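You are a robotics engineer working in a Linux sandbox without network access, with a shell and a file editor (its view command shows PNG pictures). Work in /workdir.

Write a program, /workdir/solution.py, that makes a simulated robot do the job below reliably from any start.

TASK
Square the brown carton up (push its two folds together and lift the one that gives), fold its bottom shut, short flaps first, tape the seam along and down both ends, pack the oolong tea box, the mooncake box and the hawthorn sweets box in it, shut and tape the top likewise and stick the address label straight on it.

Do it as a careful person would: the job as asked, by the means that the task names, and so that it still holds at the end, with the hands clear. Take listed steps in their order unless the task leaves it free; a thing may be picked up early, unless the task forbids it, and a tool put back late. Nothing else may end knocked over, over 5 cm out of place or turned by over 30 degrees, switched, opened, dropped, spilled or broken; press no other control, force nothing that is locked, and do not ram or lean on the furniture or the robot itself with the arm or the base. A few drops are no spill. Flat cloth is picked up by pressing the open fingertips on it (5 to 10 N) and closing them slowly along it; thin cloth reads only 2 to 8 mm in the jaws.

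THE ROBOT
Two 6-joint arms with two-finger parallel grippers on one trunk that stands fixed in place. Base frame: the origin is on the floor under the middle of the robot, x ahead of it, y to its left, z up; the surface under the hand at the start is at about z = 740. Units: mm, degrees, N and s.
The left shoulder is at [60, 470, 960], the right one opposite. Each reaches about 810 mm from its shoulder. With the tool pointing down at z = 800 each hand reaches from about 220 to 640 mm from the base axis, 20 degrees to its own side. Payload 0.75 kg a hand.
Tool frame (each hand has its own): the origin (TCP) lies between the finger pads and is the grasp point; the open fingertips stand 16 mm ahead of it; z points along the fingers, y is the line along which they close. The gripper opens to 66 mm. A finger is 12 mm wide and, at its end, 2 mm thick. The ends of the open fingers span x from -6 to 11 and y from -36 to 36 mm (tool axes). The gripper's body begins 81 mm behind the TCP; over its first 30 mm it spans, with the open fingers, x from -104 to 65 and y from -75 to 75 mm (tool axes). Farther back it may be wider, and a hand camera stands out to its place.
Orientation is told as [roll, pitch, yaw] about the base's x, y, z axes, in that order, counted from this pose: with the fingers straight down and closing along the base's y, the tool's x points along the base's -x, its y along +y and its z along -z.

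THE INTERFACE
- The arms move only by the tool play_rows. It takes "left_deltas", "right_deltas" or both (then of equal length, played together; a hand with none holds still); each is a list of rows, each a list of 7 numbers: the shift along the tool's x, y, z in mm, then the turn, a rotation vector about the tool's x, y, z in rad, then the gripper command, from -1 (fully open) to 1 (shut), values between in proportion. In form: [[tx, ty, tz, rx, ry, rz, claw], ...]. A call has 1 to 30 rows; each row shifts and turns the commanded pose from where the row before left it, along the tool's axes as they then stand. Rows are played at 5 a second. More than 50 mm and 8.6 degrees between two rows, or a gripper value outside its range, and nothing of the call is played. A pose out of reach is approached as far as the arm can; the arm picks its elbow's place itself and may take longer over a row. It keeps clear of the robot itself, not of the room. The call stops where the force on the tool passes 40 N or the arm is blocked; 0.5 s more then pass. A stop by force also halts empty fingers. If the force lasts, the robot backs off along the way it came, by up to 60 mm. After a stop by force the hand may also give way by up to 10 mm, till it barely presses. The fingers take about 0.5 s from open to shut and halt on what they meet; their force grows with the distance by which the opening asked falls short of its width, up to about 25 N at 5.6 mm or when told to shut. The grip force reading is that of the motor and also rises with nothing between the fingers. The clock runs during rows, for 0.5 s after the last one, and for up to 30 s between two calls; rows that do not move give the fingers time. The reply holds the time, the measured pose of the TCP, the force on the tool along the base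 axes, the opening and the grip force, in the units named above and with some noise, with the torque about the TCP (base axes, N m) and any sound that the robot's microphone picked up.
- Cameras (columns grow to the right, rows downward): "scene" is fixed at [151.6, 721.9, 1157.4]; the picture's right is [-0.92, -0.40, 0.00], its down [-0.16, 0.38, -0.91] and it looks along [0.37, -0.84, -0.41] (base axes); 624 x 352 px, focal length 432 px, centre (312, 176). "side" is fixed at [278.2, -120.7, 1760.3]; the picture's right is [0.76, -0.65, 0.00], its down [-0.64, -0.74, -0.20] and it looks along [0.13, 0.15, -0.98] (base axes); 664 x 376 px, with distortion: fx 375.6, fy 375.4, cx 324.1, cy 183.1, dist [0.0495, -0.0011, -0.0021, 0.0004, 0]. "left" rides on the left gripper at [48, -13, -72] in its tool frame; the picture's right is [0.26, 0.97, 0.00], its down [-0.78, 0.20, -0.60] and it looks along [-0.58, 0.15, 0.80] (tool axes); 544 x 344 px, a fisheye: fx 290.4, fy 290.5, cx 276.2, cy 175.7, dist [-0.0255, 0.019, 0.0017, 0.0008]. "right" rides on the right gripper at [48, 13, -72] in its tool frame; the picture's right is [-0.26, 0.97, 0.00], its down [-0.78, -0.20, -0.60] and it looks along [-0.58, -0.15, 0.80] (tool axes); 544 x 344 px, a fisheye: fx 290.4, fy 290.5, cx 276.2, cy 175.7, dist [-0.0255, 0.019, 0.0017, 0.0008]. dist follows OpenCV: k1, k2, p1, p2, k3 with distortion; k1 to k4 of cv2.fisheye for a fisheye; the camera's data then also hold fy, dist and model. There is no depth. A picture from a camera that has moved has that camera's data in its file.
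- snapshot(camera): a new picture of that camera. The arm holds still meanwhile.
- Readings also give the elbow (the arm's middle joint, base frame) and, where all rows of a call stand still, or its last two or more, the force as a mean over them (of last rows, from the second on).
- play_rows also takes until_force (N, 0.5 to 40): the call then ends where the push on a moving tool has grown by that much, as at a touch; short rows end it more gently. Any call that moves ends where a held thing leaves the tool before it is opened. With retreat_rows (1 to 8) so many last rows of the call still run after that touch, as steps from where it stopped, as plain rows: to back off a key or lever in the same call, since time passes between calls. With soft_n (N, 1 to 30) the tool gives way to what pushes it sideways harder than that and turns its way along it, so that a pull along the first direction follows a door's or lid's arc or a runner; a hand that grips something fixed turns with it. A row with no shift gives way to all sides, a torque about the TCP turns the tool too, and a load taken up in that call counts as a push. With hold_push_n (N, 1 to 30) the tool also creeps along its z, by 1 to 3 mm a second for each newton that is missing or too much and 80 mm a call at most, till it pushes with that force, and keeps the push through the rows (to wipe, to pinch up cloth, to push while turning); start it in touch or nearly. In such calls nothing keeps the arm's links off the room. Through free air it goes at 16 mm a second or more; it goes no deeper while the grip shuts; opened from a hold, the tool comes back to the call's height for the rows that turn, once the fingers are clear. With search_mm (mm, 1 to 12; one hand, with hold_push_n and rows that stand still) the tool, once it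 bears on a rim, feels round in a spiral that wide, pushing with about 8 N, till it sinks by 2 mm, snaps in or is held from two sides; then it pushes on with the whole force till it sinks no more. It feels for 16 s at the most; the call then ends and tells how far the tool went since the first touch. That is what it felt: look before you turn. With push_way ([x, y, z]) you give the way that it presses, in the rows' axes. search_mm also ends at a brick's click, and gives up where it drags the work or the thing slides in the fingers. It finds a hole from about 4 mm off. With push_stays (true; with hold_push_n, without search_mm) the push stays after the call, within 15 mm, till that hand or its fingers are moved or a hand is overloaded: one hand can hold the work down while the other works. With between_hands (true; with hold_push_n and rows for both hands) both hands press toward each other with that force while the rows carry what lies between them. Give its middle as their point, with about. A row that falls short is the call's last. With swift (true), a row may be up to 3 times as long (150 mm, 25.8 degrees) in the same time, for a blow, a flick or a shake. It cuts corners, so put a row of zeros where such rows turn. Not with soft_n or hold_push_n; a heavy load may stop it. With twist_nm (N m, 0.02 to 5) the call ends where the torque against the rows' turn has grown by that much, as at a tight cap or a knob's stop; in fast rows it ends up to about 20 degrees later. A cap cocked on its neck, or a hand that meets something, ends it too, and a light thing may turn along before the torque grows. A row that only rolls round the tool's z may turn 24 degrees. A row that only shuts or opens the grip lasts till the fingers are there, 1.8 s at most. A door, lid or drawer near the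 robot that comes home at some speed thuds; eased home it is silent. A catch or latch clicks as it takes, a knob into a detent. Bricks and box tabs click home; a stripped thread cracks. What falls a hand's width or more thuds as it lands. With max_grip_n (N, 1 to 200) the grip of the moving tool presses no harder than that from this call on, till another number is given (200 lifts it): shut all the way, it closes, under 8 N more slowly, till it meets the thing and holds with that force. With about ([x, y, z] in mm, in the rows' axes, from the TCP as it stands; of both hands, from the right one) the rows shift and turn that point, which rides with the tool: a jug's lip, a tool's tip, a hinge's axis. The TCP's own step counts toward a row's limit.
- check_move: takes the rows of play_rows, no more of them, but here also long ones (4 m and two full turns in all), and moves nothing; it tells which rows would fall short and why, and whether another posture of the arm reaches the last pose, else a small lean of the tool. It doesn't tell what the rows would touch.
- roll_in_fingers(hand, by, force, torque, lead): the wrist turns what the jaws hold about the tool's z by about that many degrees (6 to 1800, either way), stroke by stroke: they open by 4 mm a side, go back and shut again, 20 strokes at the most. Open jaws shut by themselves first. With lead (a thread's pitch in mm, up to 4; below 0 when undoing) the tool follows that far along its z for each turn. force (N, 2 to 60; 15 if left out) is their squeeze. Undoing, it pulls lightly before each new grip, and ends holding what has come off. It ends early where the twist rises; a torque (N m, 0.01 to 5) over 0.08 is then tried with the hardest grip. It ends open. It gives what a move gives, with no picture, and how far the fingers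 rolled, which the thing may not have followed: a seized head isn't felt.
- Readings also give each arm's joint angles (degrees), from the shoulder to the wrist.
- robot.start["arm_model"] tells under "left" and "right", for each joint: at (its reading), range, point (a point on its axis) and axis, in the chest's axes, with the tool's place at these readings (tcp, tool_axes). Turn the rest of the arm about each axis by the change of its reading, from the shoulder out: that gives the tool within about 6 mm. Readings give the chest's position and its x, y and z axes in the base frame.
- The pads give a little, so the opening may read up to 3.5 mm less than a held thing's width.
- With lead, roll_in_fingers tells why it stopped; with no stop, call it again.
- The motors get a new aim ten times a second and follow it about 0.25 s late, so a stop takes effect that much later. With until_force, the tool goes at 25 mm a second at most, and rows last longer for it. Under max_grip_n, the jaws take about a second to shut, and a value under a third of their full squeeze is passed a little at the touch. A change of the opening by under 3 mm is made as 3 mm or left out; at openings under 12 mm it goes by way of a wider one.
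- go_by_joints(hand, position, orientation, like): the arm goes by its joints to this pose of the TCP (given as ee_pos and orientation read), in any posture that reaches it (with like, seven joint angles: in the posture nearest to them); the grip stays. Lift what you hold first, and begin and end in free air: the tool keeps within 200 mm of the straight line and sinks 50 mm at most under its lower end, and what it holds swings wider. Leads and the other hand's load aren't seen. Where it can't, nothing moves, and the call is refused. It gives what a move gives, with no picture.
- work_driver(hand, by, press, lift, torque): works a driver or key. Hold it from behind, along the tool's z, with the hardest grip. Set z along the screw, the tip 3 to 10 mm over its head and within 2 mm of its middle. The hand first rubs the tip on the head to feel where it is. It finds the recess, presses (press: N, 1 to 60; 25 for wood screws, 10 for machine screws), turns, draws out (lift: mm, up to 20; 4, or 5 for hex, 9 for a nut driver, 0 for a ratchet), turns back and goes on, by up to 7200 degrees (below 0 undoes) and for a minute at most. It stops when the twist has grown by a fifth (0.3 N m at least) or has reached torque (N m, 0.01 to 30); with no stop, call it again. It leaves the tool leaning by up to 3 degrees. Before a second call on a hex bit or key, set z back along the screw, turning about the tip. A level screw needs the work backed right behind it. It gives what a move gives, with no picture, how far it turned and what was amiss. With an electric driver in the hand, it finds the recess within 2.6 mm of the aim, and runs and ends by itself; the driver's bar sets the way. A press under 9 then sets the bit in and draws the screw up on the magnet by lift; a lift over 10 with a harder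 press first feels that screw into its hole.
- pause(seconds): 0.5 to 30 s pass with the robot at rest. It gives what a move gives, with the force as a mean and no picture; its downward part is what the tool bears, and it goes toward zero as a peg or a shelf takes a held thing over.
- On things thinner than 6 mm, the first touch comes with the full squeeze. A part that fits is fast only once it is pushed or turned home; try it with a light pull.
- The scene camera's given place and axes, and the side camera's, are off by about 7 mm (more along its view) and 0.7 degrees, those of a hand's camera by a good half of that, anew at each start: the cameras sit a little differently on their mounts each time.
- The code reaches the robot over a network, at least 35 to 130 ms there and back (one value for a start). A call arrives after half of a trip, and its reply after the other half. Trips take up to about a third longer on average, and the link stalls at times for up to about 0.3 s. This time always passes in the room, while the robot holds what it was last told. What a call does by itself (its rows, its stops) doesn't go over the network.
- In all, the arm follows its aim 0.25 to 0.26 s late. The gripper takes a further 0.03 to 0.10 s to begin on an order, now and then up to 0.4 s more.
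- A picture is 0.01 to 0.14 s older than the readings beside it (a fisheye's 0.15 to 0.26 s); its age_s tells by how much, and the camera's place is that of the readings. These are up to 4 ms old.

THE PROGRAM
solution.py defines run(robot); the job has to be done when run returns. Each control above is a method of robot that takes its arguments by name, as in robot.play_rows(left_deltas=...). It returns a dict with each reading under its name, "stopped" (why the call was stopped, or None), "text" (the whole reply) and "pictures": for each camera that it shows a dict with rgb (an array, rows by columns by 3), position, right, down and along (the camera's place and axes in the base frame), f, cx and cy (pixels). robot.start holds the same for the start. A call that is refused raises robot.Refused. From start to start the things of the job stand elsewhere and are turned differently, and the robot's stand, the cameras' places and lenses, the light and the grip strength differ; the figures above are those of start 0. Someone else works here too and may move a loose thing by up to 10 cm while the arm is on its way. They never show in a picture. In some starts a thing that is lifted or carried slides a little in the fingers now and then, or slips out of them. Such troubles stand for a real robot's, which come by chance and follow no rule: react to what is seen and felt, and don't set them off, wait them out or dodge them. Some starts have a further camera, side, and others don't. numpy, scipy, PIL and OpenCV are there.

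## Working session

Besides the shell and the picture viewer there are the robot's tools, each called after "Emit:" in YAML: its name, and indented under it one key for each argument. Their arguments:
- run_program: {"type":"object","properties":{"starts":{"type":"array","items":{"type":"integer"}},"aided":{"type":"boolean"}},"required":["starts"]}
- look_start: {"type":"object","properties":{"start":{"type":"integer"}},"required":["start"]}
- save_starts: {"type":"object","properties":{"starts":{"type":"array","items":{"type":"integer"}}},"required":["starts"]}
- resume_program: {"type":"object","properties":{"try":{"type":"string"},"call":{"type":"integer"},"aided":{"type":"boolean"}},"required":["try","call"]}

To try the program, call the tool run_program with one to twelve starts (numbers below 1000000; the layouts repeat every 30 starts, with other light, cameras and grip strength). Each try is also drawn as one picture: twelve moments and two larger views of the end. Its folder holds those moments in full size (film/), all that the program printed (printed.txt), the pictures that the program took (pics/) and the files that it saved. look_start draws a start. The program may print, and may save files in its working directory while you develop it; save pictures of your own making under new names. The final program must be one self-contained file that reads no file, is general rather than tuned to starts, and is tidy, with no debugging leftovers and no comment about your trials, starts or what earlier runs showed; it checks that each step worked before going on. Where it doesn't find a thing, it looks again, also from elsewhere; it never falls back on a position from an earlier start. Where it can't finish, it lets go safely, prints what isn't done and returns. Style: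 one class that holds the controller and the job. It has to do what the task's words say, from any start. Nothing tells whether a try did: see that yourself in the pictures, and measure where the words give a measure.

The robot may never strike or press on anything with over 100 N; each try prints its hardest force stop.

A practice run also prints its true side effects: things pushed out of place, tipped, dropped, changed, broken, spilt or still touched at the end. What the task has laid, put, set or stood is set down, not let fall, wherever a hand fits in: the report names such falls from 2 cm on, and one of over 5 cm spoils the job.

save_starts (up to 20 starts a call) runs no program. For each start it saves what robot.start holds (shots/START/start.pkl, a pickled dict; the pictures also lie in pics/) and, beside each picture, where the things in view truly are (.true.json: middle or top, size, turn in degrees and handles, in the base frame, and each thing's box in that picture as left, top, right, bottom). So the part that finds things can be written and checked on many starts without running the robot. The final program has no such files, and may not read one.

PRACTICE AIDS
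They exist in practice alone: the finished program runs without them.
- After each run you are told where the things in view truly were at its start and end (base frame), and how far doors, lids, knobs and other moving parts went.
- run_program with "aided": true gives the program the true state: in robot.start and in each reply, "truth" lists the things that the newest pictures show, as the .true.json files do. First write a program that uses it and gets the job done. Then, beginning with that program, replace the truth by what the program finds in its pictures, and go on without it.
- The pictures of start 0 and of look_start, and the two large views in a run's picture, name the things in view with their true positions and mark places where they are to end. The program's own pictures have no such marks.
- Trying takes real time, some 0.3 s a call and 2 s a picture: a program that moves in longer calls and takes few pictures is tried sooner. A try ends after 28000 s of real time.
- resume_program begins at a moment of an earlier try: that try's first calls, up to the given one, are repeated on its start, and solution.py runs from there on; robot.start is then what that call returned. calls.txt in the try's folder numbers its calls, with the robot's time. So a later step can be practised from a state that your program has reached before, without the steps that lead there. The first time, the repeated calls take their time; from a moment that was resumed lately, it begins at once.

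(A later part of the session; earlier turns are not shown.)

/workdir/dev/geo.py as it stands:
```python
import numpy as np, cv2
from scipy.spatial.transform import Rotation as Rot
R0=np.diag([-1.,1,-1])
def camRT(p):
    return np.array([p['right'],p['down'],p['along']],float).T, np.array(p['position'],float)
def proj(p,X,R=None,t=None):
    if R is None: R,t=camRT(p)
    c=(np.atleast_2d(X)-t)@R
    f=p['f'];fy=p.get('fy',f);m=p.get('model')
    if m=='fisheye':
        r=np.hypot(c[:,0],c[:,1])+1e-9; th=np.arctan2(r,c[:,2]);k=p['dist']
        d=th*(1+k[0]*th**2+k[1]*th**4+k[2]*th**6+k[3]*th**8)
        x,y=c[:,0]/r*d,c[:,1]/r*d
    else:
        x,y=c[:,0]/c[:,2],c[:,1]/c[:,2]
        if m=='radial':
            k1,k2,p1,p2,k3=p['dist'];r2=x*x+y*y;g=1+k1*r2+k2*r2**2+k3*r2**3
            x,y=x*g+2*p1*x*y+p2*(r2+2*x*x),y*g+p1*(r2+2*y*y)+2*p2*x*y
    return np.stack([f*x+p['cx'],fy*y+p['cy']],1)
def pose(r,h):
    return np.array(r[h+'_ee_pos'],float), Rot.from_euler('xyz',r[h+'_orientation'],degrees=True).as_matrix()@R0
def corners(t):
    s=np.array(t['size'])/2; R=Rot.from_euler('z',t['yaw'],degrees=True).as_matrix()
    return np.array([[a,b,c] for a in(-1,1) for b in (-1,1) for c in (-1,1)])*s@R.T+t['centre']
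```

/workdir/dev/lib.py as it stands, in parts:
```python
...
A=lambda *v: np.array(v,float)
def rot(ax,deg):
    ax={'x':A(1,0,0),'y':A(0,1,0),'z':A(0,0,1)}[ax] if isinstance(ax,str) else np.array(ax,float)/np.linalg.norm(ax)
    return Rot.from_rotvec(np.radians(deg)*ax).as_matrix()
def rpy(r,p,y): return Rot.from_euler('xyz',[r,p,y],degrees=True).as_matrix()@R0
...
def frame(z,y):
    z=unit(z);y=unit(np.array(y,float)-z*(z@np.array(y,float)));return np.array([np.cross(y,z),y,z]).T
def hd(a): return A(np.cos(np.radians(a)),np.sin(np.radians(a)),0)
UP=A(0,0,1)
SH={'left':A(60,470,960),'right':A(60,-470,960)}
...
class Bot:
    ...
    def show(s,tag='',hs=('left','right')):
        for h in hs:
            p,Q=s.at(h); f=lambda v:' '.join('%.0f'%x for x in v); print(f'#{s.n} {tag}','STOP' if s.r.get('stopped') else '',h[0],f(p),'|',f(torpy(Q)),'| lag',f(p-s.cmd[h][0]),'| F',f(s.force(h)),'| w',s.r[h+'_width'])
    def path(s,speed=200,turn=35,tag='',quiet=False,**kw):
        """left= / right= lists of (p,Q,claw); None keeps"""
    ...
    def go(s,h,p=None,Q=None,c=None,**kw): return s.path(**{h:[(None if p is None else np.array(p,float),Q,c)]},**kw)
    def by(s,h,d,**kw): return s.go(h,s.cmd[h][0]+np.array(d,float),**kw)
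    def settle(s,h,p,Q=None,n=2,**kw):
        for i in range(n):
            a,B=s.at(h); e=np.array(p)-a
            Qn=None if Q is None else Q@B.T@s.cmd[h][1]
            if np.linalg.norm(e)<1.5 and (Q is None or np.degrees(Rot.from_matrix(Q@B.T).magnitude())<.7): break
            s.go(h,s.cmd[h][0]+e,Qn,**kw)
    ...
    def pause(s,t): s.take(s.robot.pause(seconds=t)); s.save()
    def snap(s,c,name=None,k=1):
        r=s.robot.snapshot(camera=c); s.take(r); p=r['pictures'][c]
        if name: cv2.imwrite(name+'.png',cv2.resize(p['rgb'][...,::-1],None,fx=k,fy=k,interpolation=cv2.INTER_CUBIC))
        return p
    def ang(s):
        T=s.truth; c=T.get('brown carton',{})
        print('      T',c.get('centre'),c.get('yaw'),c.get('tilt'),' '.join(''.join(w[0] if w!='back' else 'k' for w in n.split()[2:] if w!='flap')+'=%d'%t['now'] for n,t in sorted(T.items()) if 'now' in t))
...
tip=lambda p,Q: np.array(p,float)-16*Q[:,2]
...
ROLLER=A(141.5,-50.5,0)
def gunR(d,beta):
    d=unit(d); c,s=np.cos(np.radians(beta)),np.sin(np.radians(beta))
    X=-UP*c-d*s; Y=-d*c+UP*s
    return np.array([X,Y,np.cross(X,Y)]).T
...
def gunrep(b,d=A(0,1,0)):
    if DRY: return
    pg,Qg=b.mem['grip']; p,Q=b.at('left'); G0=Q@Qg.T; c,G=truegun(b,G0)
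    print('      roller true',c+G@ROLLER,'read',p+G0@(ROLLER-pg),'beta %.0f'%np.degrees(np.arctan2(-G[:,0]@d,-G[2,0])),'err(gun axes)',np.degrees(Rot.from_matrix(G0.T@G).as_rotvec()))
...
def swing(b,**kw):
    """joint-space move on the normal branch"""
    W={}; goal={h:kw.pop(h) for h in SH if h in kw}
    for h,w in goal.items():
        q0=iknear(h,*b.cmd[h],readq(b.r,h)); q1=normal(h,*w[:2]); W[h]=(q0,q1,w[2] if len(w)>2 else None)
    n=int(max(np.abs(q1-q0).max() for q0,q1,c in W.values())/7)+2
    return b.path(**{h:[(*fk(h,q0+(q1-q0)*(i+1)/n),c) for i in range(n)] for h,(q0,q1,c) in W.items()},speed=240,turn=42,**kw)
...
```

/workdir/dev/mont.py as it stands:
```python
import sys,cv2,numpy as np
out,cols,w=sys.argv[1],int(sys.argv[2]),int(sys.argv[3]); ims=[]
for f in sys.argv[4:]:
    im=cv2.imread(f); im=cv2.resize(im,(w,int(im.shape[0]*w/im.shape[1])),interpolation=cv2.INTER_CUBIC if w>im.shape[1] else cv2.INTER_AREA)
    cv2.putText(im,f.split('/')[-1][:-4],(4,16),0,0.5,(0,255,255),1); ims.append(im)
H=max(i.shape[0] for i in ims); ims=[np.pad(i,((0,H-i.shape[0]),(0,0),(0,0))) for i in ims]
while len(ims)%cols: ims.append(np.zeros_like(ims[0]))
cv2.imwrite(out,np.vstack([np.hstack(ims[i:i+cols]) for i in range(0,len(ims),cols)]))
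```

View /workdir/v/m.png

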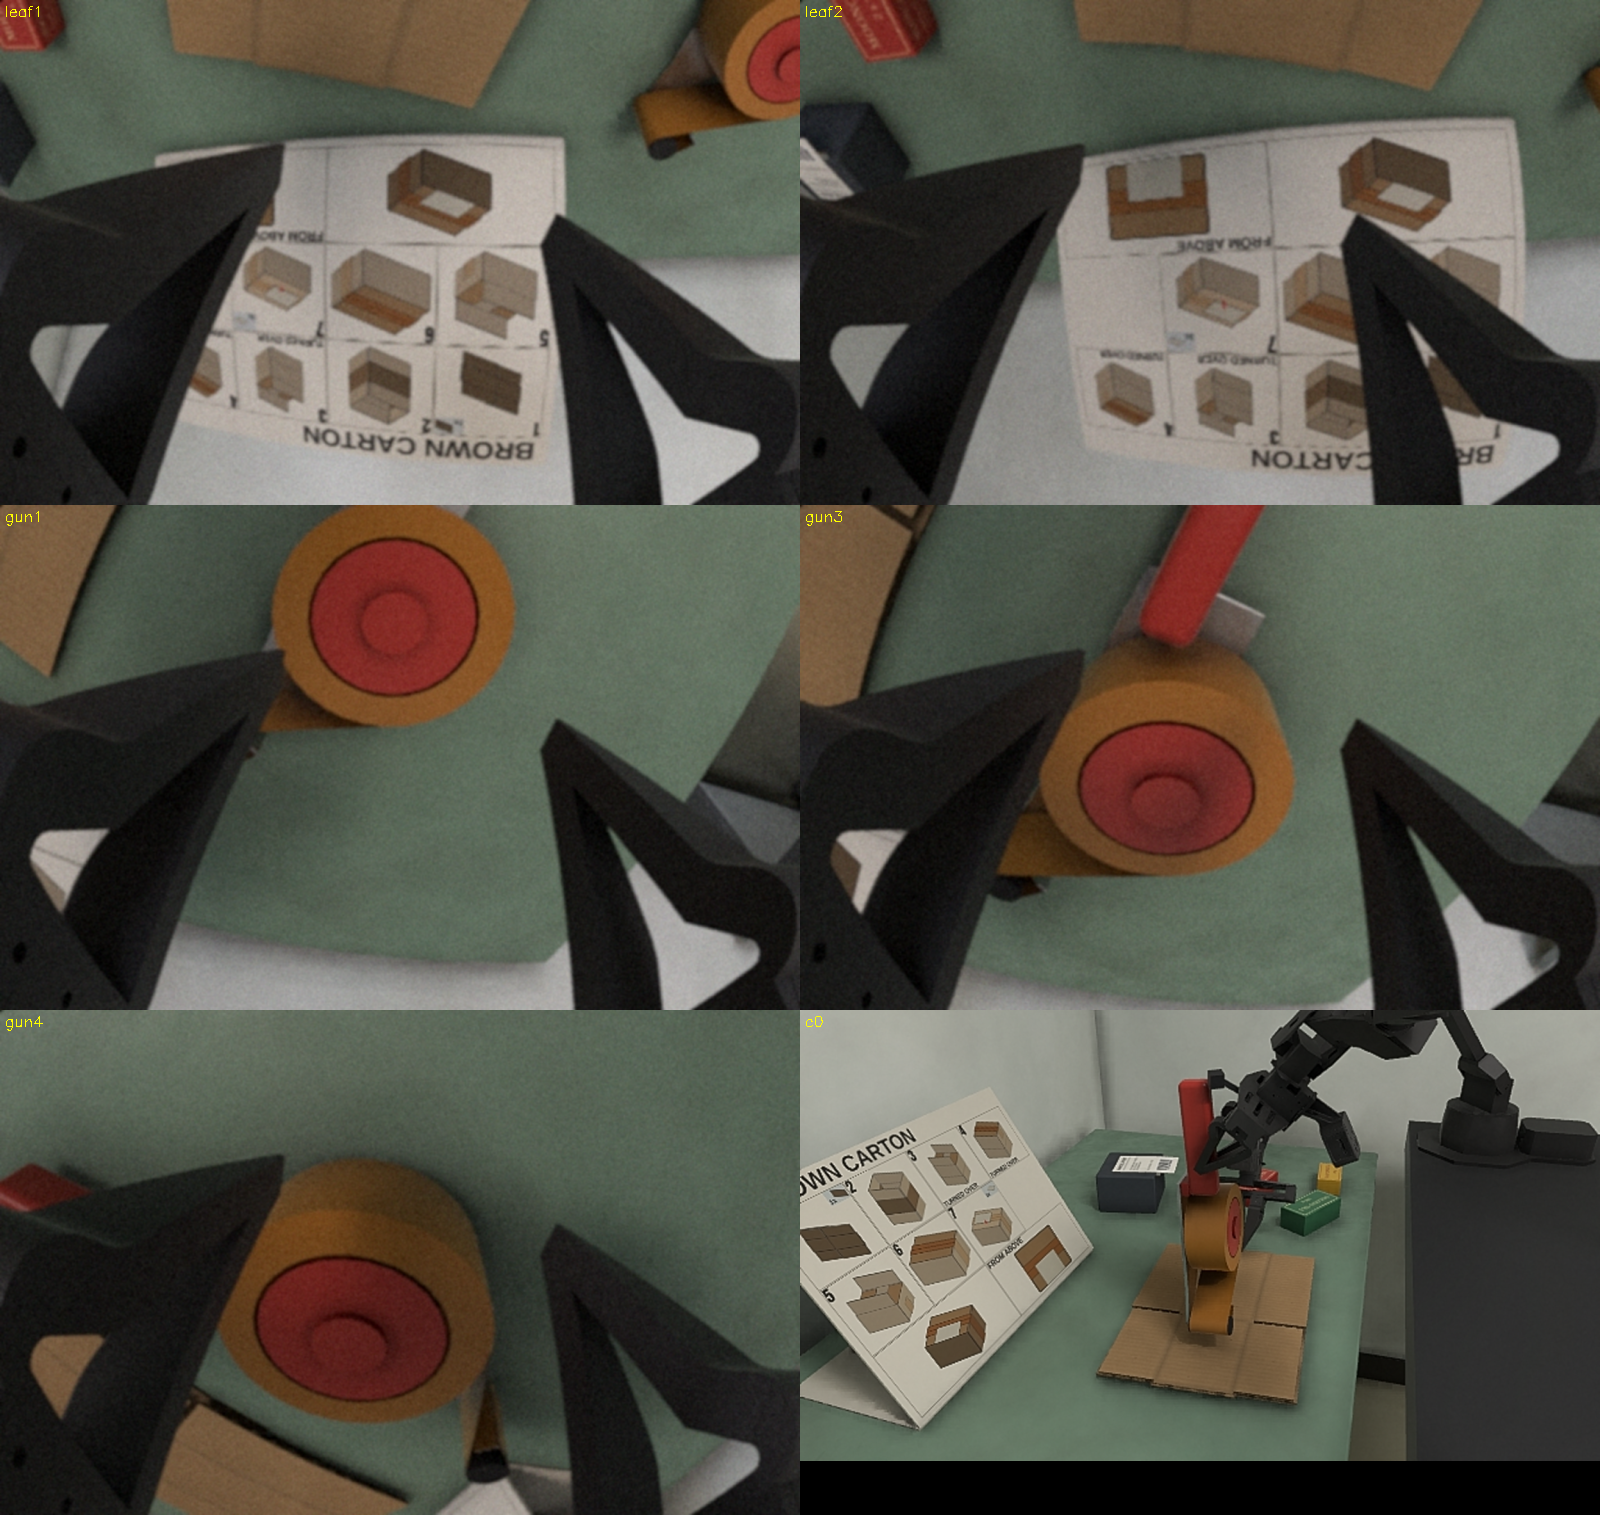

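```bash
cd /workdir; cat > solution.py <<'E'
import sys; sys.path.insert(0,'/workdir/dev')
from lib import *
def run(robot):
    b=Bot(robot); L='left'; R='right'
    C=A(370.5,86,912); S={'left':1,'right':-1}; Z=rot('z',-1)
    QQ={L:Z@rpy(0,-33,-90),R:Z@rpy(0,-38,90)}
    def hand(h,th,r=52,off=5,y=14):
        s=S[h]; t=np.radians(th); Q=QQ[h]
        p=C+Z@A(s*(70-r*np.sin(t)+off*np.cos(t)),s*y,r*np.cos(t)+off*np.sin(t))
        return (tip(p,Q),Q,1.)
    both=lambda W:{h:[hand(h,*w) for w in W] for h in SH}
    b.path(left=[(A(400,260,1080),None)],right=[(A(340,-90,1080),None)],quiet=True)
    swing(b,**{h:hand(h,0,130,40,70) for h in SH})
    b.path(**both([(0,110,30),(0,42,30)]),speed=100)
    for th in (10,30,50,70,90,100,108):
        b.path(**both([(th-10,),(th,)]),speed=60,quiet=th not in(30,70,100,108)); b.ang()
    b.snap('scene','t1',1.5)
    b.path(**both([(80,),(50,),(20,)]),speed=60); b.ang()
    b.pause(3); b.ang()
E
python3 dev/dry.py 7 50
```

```text
dry ok
```

Emit:
resume_program:
  try: "035_start7"
  call: 50
  aided: true

```text
start 7: the program ran to its end; ended at 120 s after 13 calls; force stops 4, the hardest at 42 N; side effects: parcel back bottom is still touched; parcel front bottom is still touched; picture: runs/036_start7/film.png
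truly, at the start (base frame, mm): brown carton middle [420.0, 109.0, 742.0], turned -88.0 degrees; oolong tea box middle [336.0, -268.0, 760.0], turned 60.0 degrees; brown carton inside top [375.0, 107.0, 813.0], turned -88.0 degrees; mooncake box middle [459.0, -354.0, 758.0], turned 76.0 degrees; hawthorn sweets box middle [320.0, -436.0, 756.0], turned -87.0 degrees; address label middle [651.0, -282.0, 815.0], turned -79.0 degrees; brown carton left bottom flap middle [336.0, 135.0, 748.0], turned to 0.0 degrees (shut 90.0, open 0.0); brown carton front bottom flap middle [334.0, 105.0, 742.0], turned to 0.0 degrees (shut 90.0, open 0.0); brown carton left wall middle [419.0, 139.0, 748.0], turned to 2.0 degrees (shut 90.0, open 0.0); brown carton back bottom flap middle [339.0, -35.0, 751.0], turned to 0.0 degrees (shut 90.0, open 0.0); brown carton back wall middle [426.0, -31.0, 751.0], turned to 178.0 degrees (shut 90.0, open 0.0); brown carton right bottom flap middle [345.0, -65.0, 744.0], turned to -0.0 degrees (shut 90.0, open 0.0); brown carton left top flap middle [501.0, 142.0, 748.0], turned to 0.0 degrees (shut 90.0, open 0.0); brown carton front top flap middle [506.0, 112.0, 742.0], turned to 0.0 degrees (shut 90.0, open 0.0); brown carton right wall middle [427.0, -62.0, 744.0], turned to 2.0 degrees (shut 90.0, open 0.0); brown carton back top flap middle [512.0, -28.0, 751.0], turned to 0.0 degrees (shut 90.0, open 0.0)
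truly, at the end (base frame, mm): brown carton middle [307.0, 79.0, 863.0], turned -75.0 degrees; oolong tea box middle [336.0, -268.0, 760.0], turned 60.0 degrees; brown carton inside top [375.0, 95.0, 911.0], turned -75.0 degrees; mooncake box middle [459.0, -354.0, 758.0], turned 76.0 degrees; hawthorn sweets box middle [320.0, -436.0, 756.0], turned -87.0 degrees; address label middle [651.0, -282.0, 815.0], turned -79.0 degrees; brown carton back bottom flap middle [434.0, 110.0, 955.0], turned to 13.3 degrees (shut 90.0, open 0.0); brown carton front bottom flap middle [311.0, 78.0, 949.0], turned to 13.3 degrees (shut 90.0, open 0.0); brown carton right bottom flap middle [391.0, 30.0, 920.0], turned to 77.2 degrees (shut 90.0, open 0.0); brown carton left bottom flap middle [357.0, 160.0, 922.0], turned to 77.2 degrees (shut 90.0, open 0.0); brown carton back wall middle [446.0, 114.0, 870.0], turned to 90.1 degrees (shut 90.0, open 0.0); brown carton right wall middle [402.0, -2.0, 865.0], turned to 89.9 degrees (shut 90.0, open 0.0); brown carton left wall middle [351.0, 195.0, 868.0], turned to 89.9 degrees (shut 90.0, open 0.0); brown carton back top flap middle [450.0, 117.0, 784.0], turned to -0.3 degrees (shut 90.0, open 0.0); brown carton front top flap middle [313.0, 82.0, 777.0], turned to 3.9 degrees (shut 90.0, open 0.0); brown carton right top flap middle [406.0, 0.0, 782.0], turned to 0.0 degrees (shut 90.0, open 0.0)
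truly, parts that move: brown carton left bottom flap turns from 90 (shut) to 0 (open) degrees: 0 at the start, 0 to 128.1 on the way, 77.2 at the end; brown carton front bottom flap turns from 90 (shut) to 0 (open) degrees: 0 at the start, -4.9 to 13.3 on the way, 13.3 at the end; brown carton left wall turns from 90 (shut) to 0 (open) degrees: 2 at the start, 2 to 89.9 on the way, 89.9 at the end; brown carton back bottom flap turns from 90 (shut) to 0 (open) degrees: 0 at the start, -0.7 to 13.3 on the way, 13.3 at the end; brown carton back wall turns from 90 (shut) to 0 (open) degrees: 178 at the start, 90.1 to 178 on the way, 90.1 at the end; brown carton right bottom flap turns from 90 (shut) to 0 (open) degrees: -0 at the start, -0 to 130.5 on the way, 77.2 at the end; brown carton left top flap turns from 90 (shut) to 0 (open) degrees: 0 at the start, 0 to 0 on the way, -0 at the end; brown carton front top flap turns from 90 (shut) to 0 (open) degrees: 0 at the start, -1.2 to 3.9 on the way, 3.9 at the end
165 1061 | -0 -33 -90 | lag -2 2 5 | F -6 3 -2 | w 0.0
#52   r 257 6 1065 | -1 -38 89 | lag -3 -2 10 | F 0 1 3 | w 0.0
#53   l 470 108 978 | 1 -34 -91 | lag -1 1 11 | F 2 -1 2 | w 0.0
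#53   r 269 65 979 | -1 -38 90 | lag -1 1 12 | F -1 2 1 | w 0.0
      T [296.0, 79.0, 861.0] -82.0 90 kb=8 kt=0 kw=91 fb=7 ft=1 lb=74 lt=0 lw=89 rb=76 rt=0 rw=89
#55   l 434 120 968 | 1 -32 -90 | lag 15 13 -4 | F 17 5 3 | w 0.0
#55   r 302 65 984 | 1 -37 89 | lag -20 2 11 | F -15 -16 4 | w 0.0
      T [296.0, 80.0, 861.0] -80.0 90 kb=12 kt=0 kw=90 fb=10 ft=1 lb=74 lt=0 lw=89 rb=76 rt=0 rw=89
      T [298.0, 82.0, 861.0] -76.0 90 kb=12 kt=0 kw=90 fb=11 ft=1 lb=74 lt=0 lw=89 rb=76 rt=0 rw=89
      !! ['stopped in row 2 (right hand): the force on the tool passed its limit at 40 N (the readings are from after the stop); the commanded pose is now the measured one']
#57  STOP l 434 138 971 | 6 -34 -90 | lag 0 0 0 | F -1 3 -1 | w 0.0
#57  STOP r 310 72 984 | 1 -39 90 | lag 0 0 0 | F -3 -4 1 | w 0.0
      T [302.0, 84.0, 861.0] -73.0 90 kb=11 kt=0 kw=90 fb=10 ft=0 lb=75 lt=0 lw=89 rb=76 rt=0 rw=89
      !! ['stopped in row 7 (left hand): the force on the tool passed its limit at 40 N (the readings are from after the stop); the commanded pose is now the measured one']
      T [310.0, 86.0, 861.0] -72.0 90 kb=11 kt=5 kw=90 fb=11 ft=-1 lb=75 lt=0 lw=89 rb=76 rt=0 rw=89
      !! ['stopped in row 8 (left hand): the force on the tool passed its limit at 40 N (the readings are from after the stop); the commanded pose is now the measured one']
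#59  STOP l 439 140 971 | 8 -35 -91 | lag 0 0 0 | F 2 1 2 | w 0.0
#59  STOP r 318 76 982 | 1 -41 91 | lag 0 0 0 | F -3 -4 2 | w 0.0
      T [308.0, 85.0, 861.0] -71.0 90 kb=12 kt=3 kw=90 fb=11 ft=0 lb=76 lt=0 lw=89 rb=76 rt=0 rw=89
      !! ['stopped in row 7 (left hand): the force on the tool passed its limit at 42 N (the readings are from after the stop); the commanded pose is now the measured one']
#60  STOP l 442 141 970 | 9 -35 -91 | lag 0 0 0 | F 1 1 3 | w 0.0
#60  STOP r 319 77 981 | -0 -42 92 | lag 0 0 0 | F -3 -4 2 | w 0.0
      T [310.0, 85.0, 861.0] -71.0 90 kb=12 kt=4 kw=90 fb=12 ft=-1 lb=76 lt=0 lw=89 rb=76 rt=0 rw=89
#62   l 434 118 978 | 1 -33 -91 | lag 6 10 2 | F -0 6 -1 | w 0.0
#62   r 310 67 978 | 0 -38 89 | lag -3 4 3 | F -1 3 6 | w 0.0
      T [307.0, 79.0, 863.0] -75.0 87 kb=13 kt=0 kw=90 fb=13 ft=3 lb=77 lt=0 lw=89 rb=77 rt=0 rw=89
      T [307.0, 79.0, 863.0] -75.0 87 kb=13 kt=0 kw=90 fb=13 ft=3 lb=77 lt=0 lw=89 rb=77 rt=0 rw=89
```

```bash
cd /workdir
cat > solution.py <<'E'
import sys; sys.path.insert(0,'/workdir/dev')
from lib import *
def run(robot):
    b=Bot(robot); L='left'
    C=A(372,90.5,908); S={'left':1,'right':-1}
    def hand(h,th,r=45,off=5,tilt=25):
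        s=S[h]; t=np.radians(th); Q=rot('y',-10)@rot('x',-s*tilt)@R0
        p=C+A(25,s*(100-r*np.sin(t)+off*np.cos(t)),r*np.cos(t)+off*np.sin(t))
        return (tip(p,Q),Q,1.)
    both=lambda W:{h:[hand(h,*w) for w in W] for h in SH}
    for th in (150,160,170,180):
        b.path(**both([(th,50,5,10)]),speed=60,quiet=th<170); b.ang()
    b.pause(3); b.ang()
    b.path(**both([(140,50,5,10),(110,45,5,18),(80,),(50,)]),speed=100,quiet=True); b.ang()
    b.pause(5); b.ang()
    b.path(**both([(80,),(110,45,5,18),(140,50,5,10),(170,50,5,10)]),speed=100); b.ang()
    b.pause(15); b.ang()
    b.path(**both([(140,50,5,10),(110,45,5,18),(80,),(50,)]),speed=100,quiet=True); b.ang()
    b.path(**both([(0,100,10)]),speed=100,quiet=True); b.pause(10); b.ang()
E
python3 dev/dry.py 7 45
```

```text
dry ok
```

Emit:
resume_program:
  try: "035_start7"
  call: 44
  aided: true

```text
start 7: the program ran to its end; ended at 129 s after 12 calls; force stops 0; side effects: none; picture: runs/037_start7/film.png
truly, at the start (base frame, mm): brown carton middle [420.0, 109.0, 742.0], turned -88.0 degrees; oolong tea box middle [336.0, -268.0, 760.0], turned 60.0 degrees; brown carton inside top [375.0, 107.0, 813.0], turned -88.0 degrees; mooncake box middle [459.0, -354.0, 758.0], turned 76.0 degrees; hawthorn sweets box middle [320.0, -436.0, 756.0], turned -87.0 degrees; address label middle [651.0, -282.0, 815.0], turned -79.0 degrees; brown carton left bottom flap middle [336.0, 135.0, 748.0], turned to 0.0 degrees (shut 90.0, open 0.0); brown carton front bottom flap middle [334.0, 105.0, 742.0], turned to 0.0 degrees (shut 90.0, open 0.0); brown carton left wall middle [419.0, 139.0, 748.0], turned to 2.0 degrees (shut 90.0, open 0.0); brown carton back bottom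 flap middle [339.0, -35.0, 751.0], turned to 0.0 degrees (shut 90.0, open 0.0); brown carton back wall middle [426.0, -31.0, 751.0], turned to 178.0 degrees (shut 90.0, open 0.0); brown carton right bottom flap middle [345.0, -65.0, 744.0], turned to -0.0 degrees (shut 90.0, open 0.0); brown carton left top flap middle [501.0, 142.0, 748.0], turned to 0.0 degrees (shut 90.0, open 0.0); brown carton front top flap middle [506.0, 112.0, 742.0], turned to 0.0 degrees (shut 90.0, open 0.0); brown carton right wall middle [427.0, -62.0, 744.0], turned to 2.0 degrees (shut 90.0, open 0.0); brown carton back top flap middle [512.0, -28.0, 751.0], turned to 0.0 degrees (shut 90.0, open 0.0)
truly, at the end (base frame, mm): brown carton middle [310.0, 86.0, 861.0], turned -90.0 degrees; oolong tea box middle [336.0, -268.0, 760.0], turned 60.0 degrees; brown carton inside top [382.0, 85.0, 906.0], turned -90.0 degrees; mooncake box middle [459.0, -354.0, 758.0], turned 76.0 degrees; hawthorn sweets box middle [320.0, -436.0, 756.0], turned -87.0 degrees; address label middle [651.0, -282.0, 815.0], turned -79.0 degrees; brown carton right bottom flap middle [382.0, 17.0, 910.0], turned to 86.7 degrees (shut 90.0, open 0.0); brown carton left bottom flap middle [381.0, 150.0, 911.0], turned to 86.0 degrees (shut 90.0, open 0.0); brown carton back bottom flap middle [454.0, 81.0, 948.0], turned to -0.7 degrees (shut 90.0, open 0.0); brown carton right wall middle [381.0, -19.0, 861.0], turned to 88.5 degrees (shut 90.0, open 0.0); brown carton front bottom flap middle [309.0, 86.0, 948.0], turned to -1.5 degrees (shut 90.0, open 0.0); brown carton left wall middle [383.0, 185.0, 861.0], turned to 88.5 degrees (shut 90.0, open 0.0); brown carton back wall middle [453.0, 81.0, 861.0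], turned to 91.5 degrees (shut 90.0, open 0.0); brown carton right top flap middle [381.0, -19.0, 779.0], turned to 0.0 degrees (shut 90.0, open 0.0); brown carton left top flap middle [383.0, 185.0, 779.0], turned to -0.0 degrees (shut 90.0, open 0.0); brown carton back top flap middle [454.0, 81.0, 775.0], turned to -0.4 degrees (shut 90.0, open 0.0)
truly, parts that move: brown carton left bottom flap turns from 90 (shut) to 0 (open) degrees: 0 at the start, 0 to 143.3 on the way, 86 at the end; brown carton front bottom flap turns from 90 (shut) to 0 (open) degrees: 0 at the start, -4.9 to 0 on the way, -1.5 at the end; brown carton left wall turns from 90 (shut) to 0 (open) degrees: 2 at the start, 2 to 90.2 on the way, 88.5 at the end; brown carton back bottom flap turns from 90 (shut) to 0 (open) degrees: 0 at the start, -0.7 to 0 on the way, -0.7 at the end; brown carton back wall turns from 90 (shut) to 0 (open) degrees: 178 at the start, 89.8 to 178 on the way, 91.5 at the end; brown carton right bottom flap turns from 90 (shut) to 0 (open) degrees: -0 at the start, -0 to 145.9 on the way, 86.7 at the end; brown carton left top flap turns from 90 (shut) to 0 (open) degrees: 0 at the start, 0 to 0 on the way, -0 at the end; brown carton front top flap turns from 90 (shut) to 0 (open) degrees: 0 at the start, 0 to 1.3 on the way, 1.3 at the end
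      T [311.0, 91.0, 861.0] -90.0 90 kb=0 kt=4 kw=91 fb=-1 ft=0 lb=137 lt=0 lw=88 rb=137 rt=0 rw=88
      T [311.0, 91.0, 862.0] -90.0 90 kb=0 kt=4 kw=91 fb=-1 ft=0 lb=142 lt=0 lw=88 rb=145 rt=0 rw=88
#47   l 390 164 889 | -12 -11 0 | lag -4 -16 14 | F 1 -12 11 | w 0.0
#47   r 387 15 889 | 12 -11 0 | lag -7 13 14 | F 6 22 8 | w 0.0
      T [309.0, 90.0, 861.0] -91.0 90 kb=0 kt=2 kw=90 fb=-1 ft=0 lb=143 lt=0 lw=89 rb=144 rt=0 rw=89
#48   l 386 164 890 | -14 -10 1 | lag -8 -25 16 | F 2 -26 10 | w 0.0
#48   r 381 15 890 | 13 -11 -0 | lag -13 22 16 | F 7 33 7 | w 0.0
      T [304.0, 89.0, 861.0] -91.0 90 kb=0 kt=-1 kw=89 fb=-1 ft=0 lb=142 lt=0 lw=90 rb=143 rt=0 rw=90
      T [303.0, 89.0, 861.0] -91.0 90 kb=0 kt=-2 kw=89 fb=-1 ft=0 lb=141 lt=0 lw=90 rb=143 rt=0 rw=90
      T [311.0, 87.0, 861.0] -90.0 90 kb=0 kt=0 kw=91 fb=-1 ft=0 lb=83 lt=0 lw=88 rb=84 rt=0 rw=88
      T [311.0, 87.0, 861.0] -90.0 90 kb=0 kt=0 kw=91 fb=-1 ft=0 lb=83 lt=0 lw=88 rb=84 rt=0 rw=88
#52   l 391 163 894 | -12 -11 0 | lag -3 -16 18 | F 0 -13 15 | w 0.0
#52   r 388 14 885 | 11 -11 0 | lag -6 12 10 | F 10 22 7 | w 0.0
      T [309.0, 87.0, 861.0] -91.0 90 kb=0 kt=0 kw=91 fb=-1 ft=0 lb=143 lt=0 lw=88 rb=144 rt=0 rw=88
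      T [307.0, 86.0, 861.0] -91.0 90 kb=0 kt=-1 kw=90 fb=-1 ft=0 lb=143 lt=0 lw=89 rb=144 rt=0 rw=89
      T [310.0, 86.0, 861.0] -90.0 90 kb=0 kt=0 kw=91 fb=-1 ft=0 lb=86 lt=0 lw=88 rb=86 rt=0 rw=88
      T [310.0, 86.0, 861.0] -90.0 90 kb=0 kt=0 kw=91 fb=-1 ft=0 lb=86 lt=0 lw=88 rb=86 rt=0 rw=88
```

```bash
cd /workdir
cat > solution.py <<'E'
import sys; sys.path.insert(0,'/workdir/dev')
from lib import *
def run(robot):
    b=Bot(robot); L='left'; R='right'
    C=A(381.5,83,912); S={'left':1,'right':-1}; Z=rot('z',-1)
    QQ={L:Z@rpy(0,-33,-90),R:Z@rpy(0,-38,90)}
    def hand(h,th,r=52,off=5,y=None):
        s=S[h]; t=np.radians(th); Q=QQ[h]
        if y is None: y=np.interp(th,[40,90],[0,10])
        p=C+Z@A(s*(70-r*np.sin(t)+off*np.cos(t)),s*y,r*np.cos(t)+off*np.sin(t))
        return (tip(p,Q),Q,1.)
    both=lambda W:{h:[hand(h,*w) for w in W] for h in SH}
    b.path(left=[(A(400,260,1080),None)],right=[(A(340,-90,1080),None)],quiet=True)
    swing(b,**{h:hand(h,0,130,40,70) for h in SH},quiet=True)
    b.path(**both([(0,110,30),(0,42,30)]),speed=100,quiet=True)
    for th in (10,30,50,70,90,100,108):
        if b.path(**both([(th-10,),(th,)]),speed=60,quiet=th not in(30,50,70,100,108)): return
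        b.ang()
    b.snap('scene','t1',1.5)
    b.path(**both([(80,),(50,),(20,)]),speed=60,quiet=True); b.ang()
    b.pause(3); b.ang()
E
python3 dev/dry.py 7 56
```

```text
dry ok
```

Emit:
resume_program:
  try: "037_start7"
  call: 56
  aided: true

```text
start 7: the program ran to its end; ended at 149 s after 13 calls; force stops 0; side effects: parcel front bottom is still touched; picture: runs/038_start7/film.png
truly, at the start (base frame, mm): brown carton middle [420.0, 109.0, 742.0], turned -88.0 degrees; oolong tea box middle [336.0, -268.0, 760.0], turned 60.0 degrees; brown carton inside top [375.0, 107.0, 813.0], turned -88.0 degrees; mooncake box middle [459.0, -354.0, 758.0], turned 76.0 degrees; hawthorn sweets box middle [320.0, -436.0, 756.0], turned -87.0 degrees; address label middle [651.0, -282.0, 815.0], turned -79.0 degrees; brown carton left bottom flap middle [336.0, 135.0, 748.0], turned to 0.0 degrees (shut 90.0, open 0.0); brown carton front bottom flap middle [334.0, 105.0, 742.0], turned to 0.0 degrees (shut 90.0, open 0.0); brown carton left wall middle [419.0, 139.0, 748.0], turned to 2.0 degrees (shut 90.0, open 0.0); brown carton back bottom flap middle [339.0, -35.0, 751.0], turned to 0.0 degrees (shut 90.0, open 0.0); brown carton back wall middle [426.0, -31.0, 751.0], turned to 178.0 degrees (shut 90.0, open 0.0); brown carton right bottom flap middle [345.0, -65.0, 744.0], turned to -0.0 degrees (shut 90.0, open 0.0); brown carton left top flap middle [501.0, 142.0, 748.0], turned to 0.0 degrees (shut 90.0, open 0.0); brown carton front top flap middle [506.0, 112.0, 742.0], turned to 0.0 degrees (shut 90.0, open 0.0); brown carton right wall middle [427.0, -62.0, 744.0], turned to 2.0 degrees (shut 90.0, open 0.0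); brown carton back top flap middle [512.0, -28.0, 751.0], turned to 0.0 degrees (shut 90.0, open 0.0)
truly, at the end (base frame, mm): brown carton middle [293.0, 76.0, 861.0], turned -80.0 degrees; oolong tea box middle [336.0, -268.0, 760.0], turned 60.0 degrees; brown carton inside top [363.0, 89.0, 906.0], turned -80.0 degrees; mooncake box middle [459.0, -354.0, 758.0], turned 76.0 degrees; hawthorn sweets box middle [320.0, -436.0, 756.0], turned -87.0 degrees; address label middle [651.0, -282.0, 815.0], turned -79.0 degrees; brown carton front bottom flap middle [319.0, 81.0, 935.0], turned to 49.6 degrees (shut 90.0, open 0.0); brown carton back bottom flap middle [411.0, 95.0, 938.0], turned to 42.6 degrees (shut 90.0, open 0.0); brown carton right bottom flap middle [376.0, 23.0, 910.0], turned to 86.8 degrees (shut 90.0, open 0.0); brown carton left bottom flap middle [351.0, 153.0, 910.0], turned to 87.3 degrees (shut 90.0, open 0.0); brown carton back wall middle [434.0, 99.0, 861.0], turned to 90.9 degrees (shut 90.0, open 0.0); brown carton right wall middle [382.0, -13.0, 861.0], turned to 89.1 degrees (shut 90.0, open 0.0); brown carton left wall middle [346.0, 188.0, 861.0], turned to 89.1 degrees (shut 90.0, open 0.0); brown carton front top flap middle [293.0, 76.0, 775.0], turned to 1.3 degrees (shut 90.0, open 0.0); brown carton right top flap middle [381.0, -13.0, 779.0], turned to 0.0 degrees (shut 90.0, open 0.0); brown carton back top flap middle [435.0, 99.0, 775.0], turned to -0.5 degrees (shut 90.0, open 0.0)
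truly, parts that move: brown carton left bottom flap turns from 90 (shut) to 0 (open) degrees: 0 at the start, 0 to 143.3 on the way, 87.3 at the end; brown carton front bottom flap turns from 90 (shut) to 0 (open) degrees: 0 at the start, -4.9 to 89.4 on the way, 49.6 at the end; brown carton left wall turns from 90 (shut) to 0 (open) degrees: 2 at the start, 2 to 92.6 on the way, 89.1 at the end; brown carton back bottom flap turns from 90 (shut) to 0 (open) degrees: 0 at the start, -0.7 to 84.6 on the way, 42.6 at the end; brown carton back wall turns from 90 (shut) to 0 (open) degrees: 178 at the start, 87.4 to 178 on the way, 90.9 at the end; brown carton right bottom flap turns from 90 (shut) to 0 (open) degrees: -0 at the start, -0 to 145.9 on the way, 86.8 at the end; brown carton left top flap turns from 90 (shut) to 0 (open) degrees: 0 at the start, 0 to 0 on the way, -0 at the end; brown carton front top flap turns from 90 (shut) to 0 (open) degrees: 0 at the start, 0 to 4.7 on the way, 1.3 at the end
      T [306.0, 82.0, 861.0] -84.0 90 kb=9 kt=0 kw=92 fb=9 ft=1 lb=86 lt=0 lw=87 rb=86 rt=0 rw=87
#61   l 438 99 964 | -1 -32 -90 | lag 8 8 -9 | F 10 -1 1 | w 0.0
#61   r 320 75 980 | 0 -38 90 | lag -13 1 8 | F -9 -8 1 | w 0.0
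      T [305.0, 80.0, 861.0] -81.0 90 kb=20 kt=0 kw=92 fb=20 ft=1 lb=86 lt=0 lw=87 rb=86 rt=0 rw=87
#62   l 428 102 963 | 1 -33 -90 | lag 13 9 0 | F 14 -1 5 | w 0.0
#62   r 329 78 973 | 0 -38 90 | lag -19 6 11 | F -11 -6 2 | w 0.0
      T [301.0, 80.0, 861.0] -81.0 90 kb=24 kt=0 kw=91 fb=38 ft=4 lb=86 lt=0 lw=88 rb=86 rt=0 rw=88
#63   l 413 102 954 | 1 -34 -90 | lag 9 4 6 | F 10 -4 6 | w 0.0
#63   r 344 74 966 | -0 -39 90 | lag -14 7 18 | F -5 0 5 | w 0.0
      T [299.0, 78.0, 861.0] -81.0 90 kb=47 kt=-1 kw=90 fb=56 ft=4 lb=87 lt=0 lw=89 rb=87 rt=0 rw=89
      T [300.0, 74.0, 861.0] -81.0 90 kb=72 kt=0 kw=88 fb=73 ft=3 lb=89 lt=0 lw=91 rb=89 rt=0 rw=91
#65   l 403 101 936 | 1 -34 -91 | lag 3 -0 14 | F 6 -3 7 | w 0.0
#65   r 355 70 943 | -1 -39 90 | lag -8 6 22 | F -1 4 6 | w 0.0
      T [300.0, 73.0, 861.0] -81.0 90 kb=79 kt=0 kw=87 fb=82 ft=3 lb=89 lt=0 lw=92 rb=89 rt=0 rw=92
#66   l 403 100 933 | 1 -34 -91 | lag 2 -1 19 | F 1 1 8 | w 0.0
#66   r 357 68 936 | -1 -39 90 | lag -6 4 23 | F 1 4 7 | w 0.0
      T [301.0, 71.0, 861.0] -81.0 90 kb=84 kt=0 kw=87 fb=89 ft=2 lb=89 lt=0 lw=92 rb=89 rt=0 rw=92
      T [292.0, 76.0, 861.0] -80.0 90 kb=42 kt=-1 kw=90 fb=51 ft=1 lb=87 lt=0 lw=89 rb=86 rt=0 rw=89
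      T [293.0, 76.0, 861.0] -80.0 90 kb=42 kt=0 kw=90 fb=49 ft=1 lb=87 lt=0 lw=89 rb=86 rt=0 rw=89
```

```bash
cd /workdir
cat > solution.py <<'E'
import sys; sys.path.insert(0,'/workdir/dev')
from lib import *
def run(robot):
    b=Bot(robot); L='left'; R='right'
    C=A(372.5,82,915); d=hd(99); n=hd(9)
    Q=rot('z',9)@rpy(0,-48,90)
    b.by(L,-UP*7,quiet=True)
    b.go(R,tip(C-18*n-60*d-UP*2,Q),Q,speed=60); b.ang()
    b.go(R,tip(C-60*d,Q),Q,-.1,speed=30); b.ang()
    b.go(R,tip(C-60*d-UP*26,Q),speed=30); b.ang()
    b.by(L,UP*90,speed=60,quiet=True); b.show('',[R]); b.ang()
    g=A(436,356,769); G=rot('z',12); al=np.radians(55)
    Qg=frame(A(np.cos(al),0,-np.sin(al)),A(0,1,0)); pg=A(-55,-19,-7); b.mem['grip']=(pg,Qg)
    p=g+G@pg; Q=G@Qg
    b.go(L,A(400,300,1020),quiet=True)
    swing(b,left=(p+UP*120,Q,-.6),quiet=True); b.go(L,p+UP*35,speed=100,quiet=True); b.settle(L,p,Q,speed=60)
    b.go(L,c=1,quiet=True); b.pause(1); b.show('grip',[L])
    b.by(L,UP*280,speed=120,quiet=True); gunrep(b,d); b.ang()
    def gun(w,beta):
        G=gunR(d,beta); return (w+G@(pg-ROLLER),G@Qg)
    b.path(left=[gun(C+d*120+UP*70,40),gun(C+d*15+UP*50,15)],speed=120); gunrep(b,d)
    b.path(left=[gun(C+d*15+UP*12,15)],speed=60); gunrep(b,d)
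    b.path(left=[gun(C+d*15-UP*12,15)],speed=40); gunrep(b,d); b.ang(); b.snap('scene','t0',1.5)
    b.path(left=[gun(C+d*90-UP*12,15)],speed=40); gunrep(b,d); b.ang(); b.snap('scene','t1',1.5); b.snap('right','t2',1.5)
    print([n for n in b.truth if 'carton' not in n])
E
python3 dev/dry.py 7 66
```

```text
['oolong tea box', 'mooncake box', 'hawthorn sweets box', 'address label', 'red tape gun']
dry ok
```

Emit:
resume_program:
  try: "038_start7"
  call: 66
  aided: true

```text
start 7: the program ran to its end; ended at 180 s after 20 calls; force stops 0; side effects: parcel front bottom is still touched; pc gun is still touched; picture: runs/039_start7/film.png
truly, at the start (base frame, mm): brown carton middle [420.0, 109.0, 742.0], turned -88.0 degrees; oolong tea box middle [336.0, -268.0, 760.0], turned 60.0 degrees; brown carton inside top [375.0, 107.0, 813.0], turned -88.0 degrees; mooncake box middle [459.0, -354.0, 758.0], turned 76.0 degrees; hawthorn sweets box middle [320.0, -436.0, 756.0], turned -87.0 degrees; address label middle [651.0, -282.0, 815.0], turned -79.0 degrees; brown carton left bottom flap middle [336.0, 135.0, 748.0], turned to 0.0 degrees (shut 90.0, open 0.0); brown carton front bottom flap middle [334.0, 105.0, 742.0], turned to 0.0 degrees (shut 90.0, open 0.0); brown carton left wall middle [419.0, 139.0, 748.0], turned to 2.0 degrees (shut 90.0, open 0.0); brown carton back bottom flap middle [339.0, -35.0, 751.0], turned to 0.0 degrees (shut 90.0, open 0.0); brown carton back wall middle [426.0, -31.0, 751.0], turned to 178.0 degrees (shut 90.0, open 0.0); brown carton right bottom flap middle [345.0, -65.0, 744.0], turned to -0.0 degrees (shut 90.0, open 0.0); brown carton left top flap middle [501.0, 142.0, 748.0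], turned to 0.0 degrees (shut 90.0, open 0.0); brown carton front top flap middle [506.0, 112.0, 742.0], turned to 0.0 degrees (shut 90.0, open 0.0); brown carton right wall middle [427.0, -62.0, 744.0], turned to 2.0 degrees (shut 90.0, open 0.0); brown carton back top flap middle [512.0, -28.0, 751.0], turned to 0.0 degrees (shut 90.0, open 0.0)
truly, at the end (base frame, mm): brown carton middle [301.0, 55.0, 861.0], turned -75.0 degrees; oolong tea box middle [336.0, -268.0, 760.0], turned 60.0 degrees; brown carton inside top [370.0, 73.0, 906.0], turned -75.0 degrees; mooncake box middle [459.0, -354.0, 758.0], turned 76.0 degrees; hawthorn sweets box middle [320.0, -436.0, 756.0], turned -87.0 degrees; address label middle [651.0, -282.0, 815.0], turned -79.0 degrees; brown carton right bottom flap middle [385.0, 12.0, 908.0], turned to 90.4 degrees (shut 90.0, open 0.0); brown carton front bottom flap middle [335.0, 64.0, 912.0], turned to 90.4 degrees (shut 90.0, open 0.0); brown carton back bottom flap middle [403.0, 89.0, 912.0], turned to 90.4 degrees (shut 90.0, open 0.0); red tape gun middle [360.0, 156.0, 1075.0], turned -79.0 degrees; brown carton right wall middle [396.0, -22.0, 861.0], turned to 92.6 degrees (shut 90.0, open 0.0); brown carton back wall middle [438.0, 98.0, 861.0], turned to 87.4 degrees (shut 90.0, open 0.0); brown carton left bottom flap middle [354.0, 141.0, 908.0], turned to 90.2 degrees (shut 90.0, open 0.0); brown carton right top flap middle [395.0, -22.0, 779.0], turned to 0.0 degrees (shut 90.0, open 0.0); brown carton left wall middle [343.0, 175.0, 861.0], turned to 92.6 degrees (shut 90.0, open 0.0); brown carton front top flap middle [301.0, 55.0, 775.0], turned to 0.9 degrees (shut 90.0, open 0.0)
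truly, parts that move: brown carton left bottom flap turns from 90 (shut) to 0 (open) degrees: 0 at the start, 0 to 90.2 on the way, 90.2 at the end; brown carton front bottom flap turns from 90 (shut) to 0 (open) degrees: 0 at the start, -1.5 to 90.4 on the way, 90.4 at the end; brown carton left wall turns from 90 (shut) to 0 (open) degrees: 2 at the start, 2 to 92.6 on the way, 92.6 at the end; brown carton back bottom flap turns from 90 (shut) to 0 (open) degrees: 0 at the start, -0.7 to 90.4 on the way, 90.4 at the end; brown carton back wall turns from 90 (shut) to 0 (open) degrees: 178 at the start, 87.4 to 178 on the way, 87.4 at the end; brown carton right bottom flap turns from 90 (shut) to 0 (open) degrees: -0 at the start, -0 to 90.4 on the way, 90.4 at the end; brown carton left top flap turns from 90 (shut) to 0 (open) degrees: 0 at the start, 0 to 0 on the way, -0 at the end; brown carton front top flap turns from 90 (shut) to 0 (open) degrees: 0 at the start, 0 to 4.7 on the way, 0.9 at the end
#68   r 366 11 934 | -1 -48 99 | lag 1 3 10 | F 4 4 7 | w 0.0
      T [300.0, 54.0, 861.0] -75.0 90 kb=90 kt=0 kw=87 fb=90 ft=1 lb=90 lt=0 lw=92 rb=90 rt=0 rw=92
#69   r 379 12 939 | -1 -48 100 | lag -5 1 14 | F -5 -4 4 | w 36.8
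      T [300.0, 54.0, 861.0] -75.0 90 kb=90 kt=0 kw=87 fb=83 ft=1 lb=90 lt=0 lw=92 rb=90 rt=0 rw=92
#70   r 384 16 934 | -2 -50 100 | lag -0 5 34 | F 2 1 13 | w 36.8
      T [300.0, 54.0, 861.0] -75.0 90 kb=90 kt=0 kw=87 fb=90 ft=1 lb=90 lt=0 lw=92 rb=90 rt=0 rw=92
#71   r 384 16 934 | -2 -50 100 | lag -0 6 34 | F 1 1 16 | w 36.8
      T [300.0, 54.0, 861.0] -75.0 90 kb=89 kt=0 kw=87 fb=90 ft=1 lb=90 lt=0 lw=92 rb=90 rt=0 rw=92
#75   l 382 327 759 | 0 -34 12 | lag -2 -0 6 | F -4 1 5 | w 53.1
#76   l 386 326 761 | 0 -35 12 | lag -2 -1 5 | F -3 2 2 | w 53.1
#78 grip  l 386 325 762 | 0 -35 12 | lag -2 -2 6 | F -3 2 2 | w 21.8
      roller true [ 580.7  335.5 1016.7] read [ 583.5  335.2 1021.7] beta -41 err(gun axes) [-1.9  1.9  0.2]
      T [300.0, 54.0, 861.0] -75.0 90 kb=89 kt=0 kw=87 fb=90 ft=1 lb=90 lt=0 lw=92 rb=90 rt=0 rw=92
#80   l 373 123 1164 | 24 52 -152 | lag -1 5 1 | F -1 5 -6 | w 21.8
      roller true [364.9 107.5 965.4] read [368.1 103.  965.9] beta 14 err(gun axes) [-1.7 -0.4 -0.3]
#81   l 372 121 1129 | 24 52 -151 | lag -1 3 4 | F 1 -1 -2 | w 21.8
      roller true [364.3 107.5 930.6] read [367.3 101.5 931.3] beta 14 err(gun axes) [-1.7 -0.3 -0.7]
      !! ['heard: rip']
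#82   l 375 122 1124 | 28 54 -149 | lag 1 3 23 | F -0 -1 16 | w 21.8
      roller true [371.1 104.5 925.2] read [379.6  98.1 925.8] beta 15 err(gun axes) [-1.5 -1.9 -0.8]
      T [301.0, 55.0, 861.0] -75.0 90 kb=90 kt=0 kw=87 fb=90 ft=0 lb=90 lt=0 lw=92 rb=90 rt=0 rw=92
      !! ['heard: rip']
#84   l 361 190 1118 | 31 52 -146 | lag -1 -3 17 | F 1 -5 12 | w 22.4
      roller true [361.6 146.6 925. ] read [363.8 157.5 921.7] beta 23 err(gun axes) [-1.8 -0.7  4.5]
      T [301.0, 55.0, 861.0] -75.0 90 kb=90 kt=0 kw=87 fb=90 ft=0 lb=90 lt=0 lw=92 rb=90 rt=0 rw=92
['oolong tea box', 'mooncake box', 'hawthorn sweets box', 'address label', 'red tape gun']
```

```bash
cd /workdir; python3 dev/mont.py v/m.png 2 800 runs/039_start7/t0.png runs/039_start7/t1.png runs/039_start7/t2.png; cat runs/039_start7/calls.txt | tail -8; ls runs/039_start7/pics | head -20
```

```text
79 167.4 s play_rows
80 174.0 s play_rows
81 175.3 s play_rows
82 176.6 s play_rows
83 176.8 s snapshot
84 179.3 s play_rows
85 179.4 s snapshot
86 179.5 s snapshot
112_scene.json
112_scene.png
114_scene.json
114_scene.png
115_right.json
115_right.png
```

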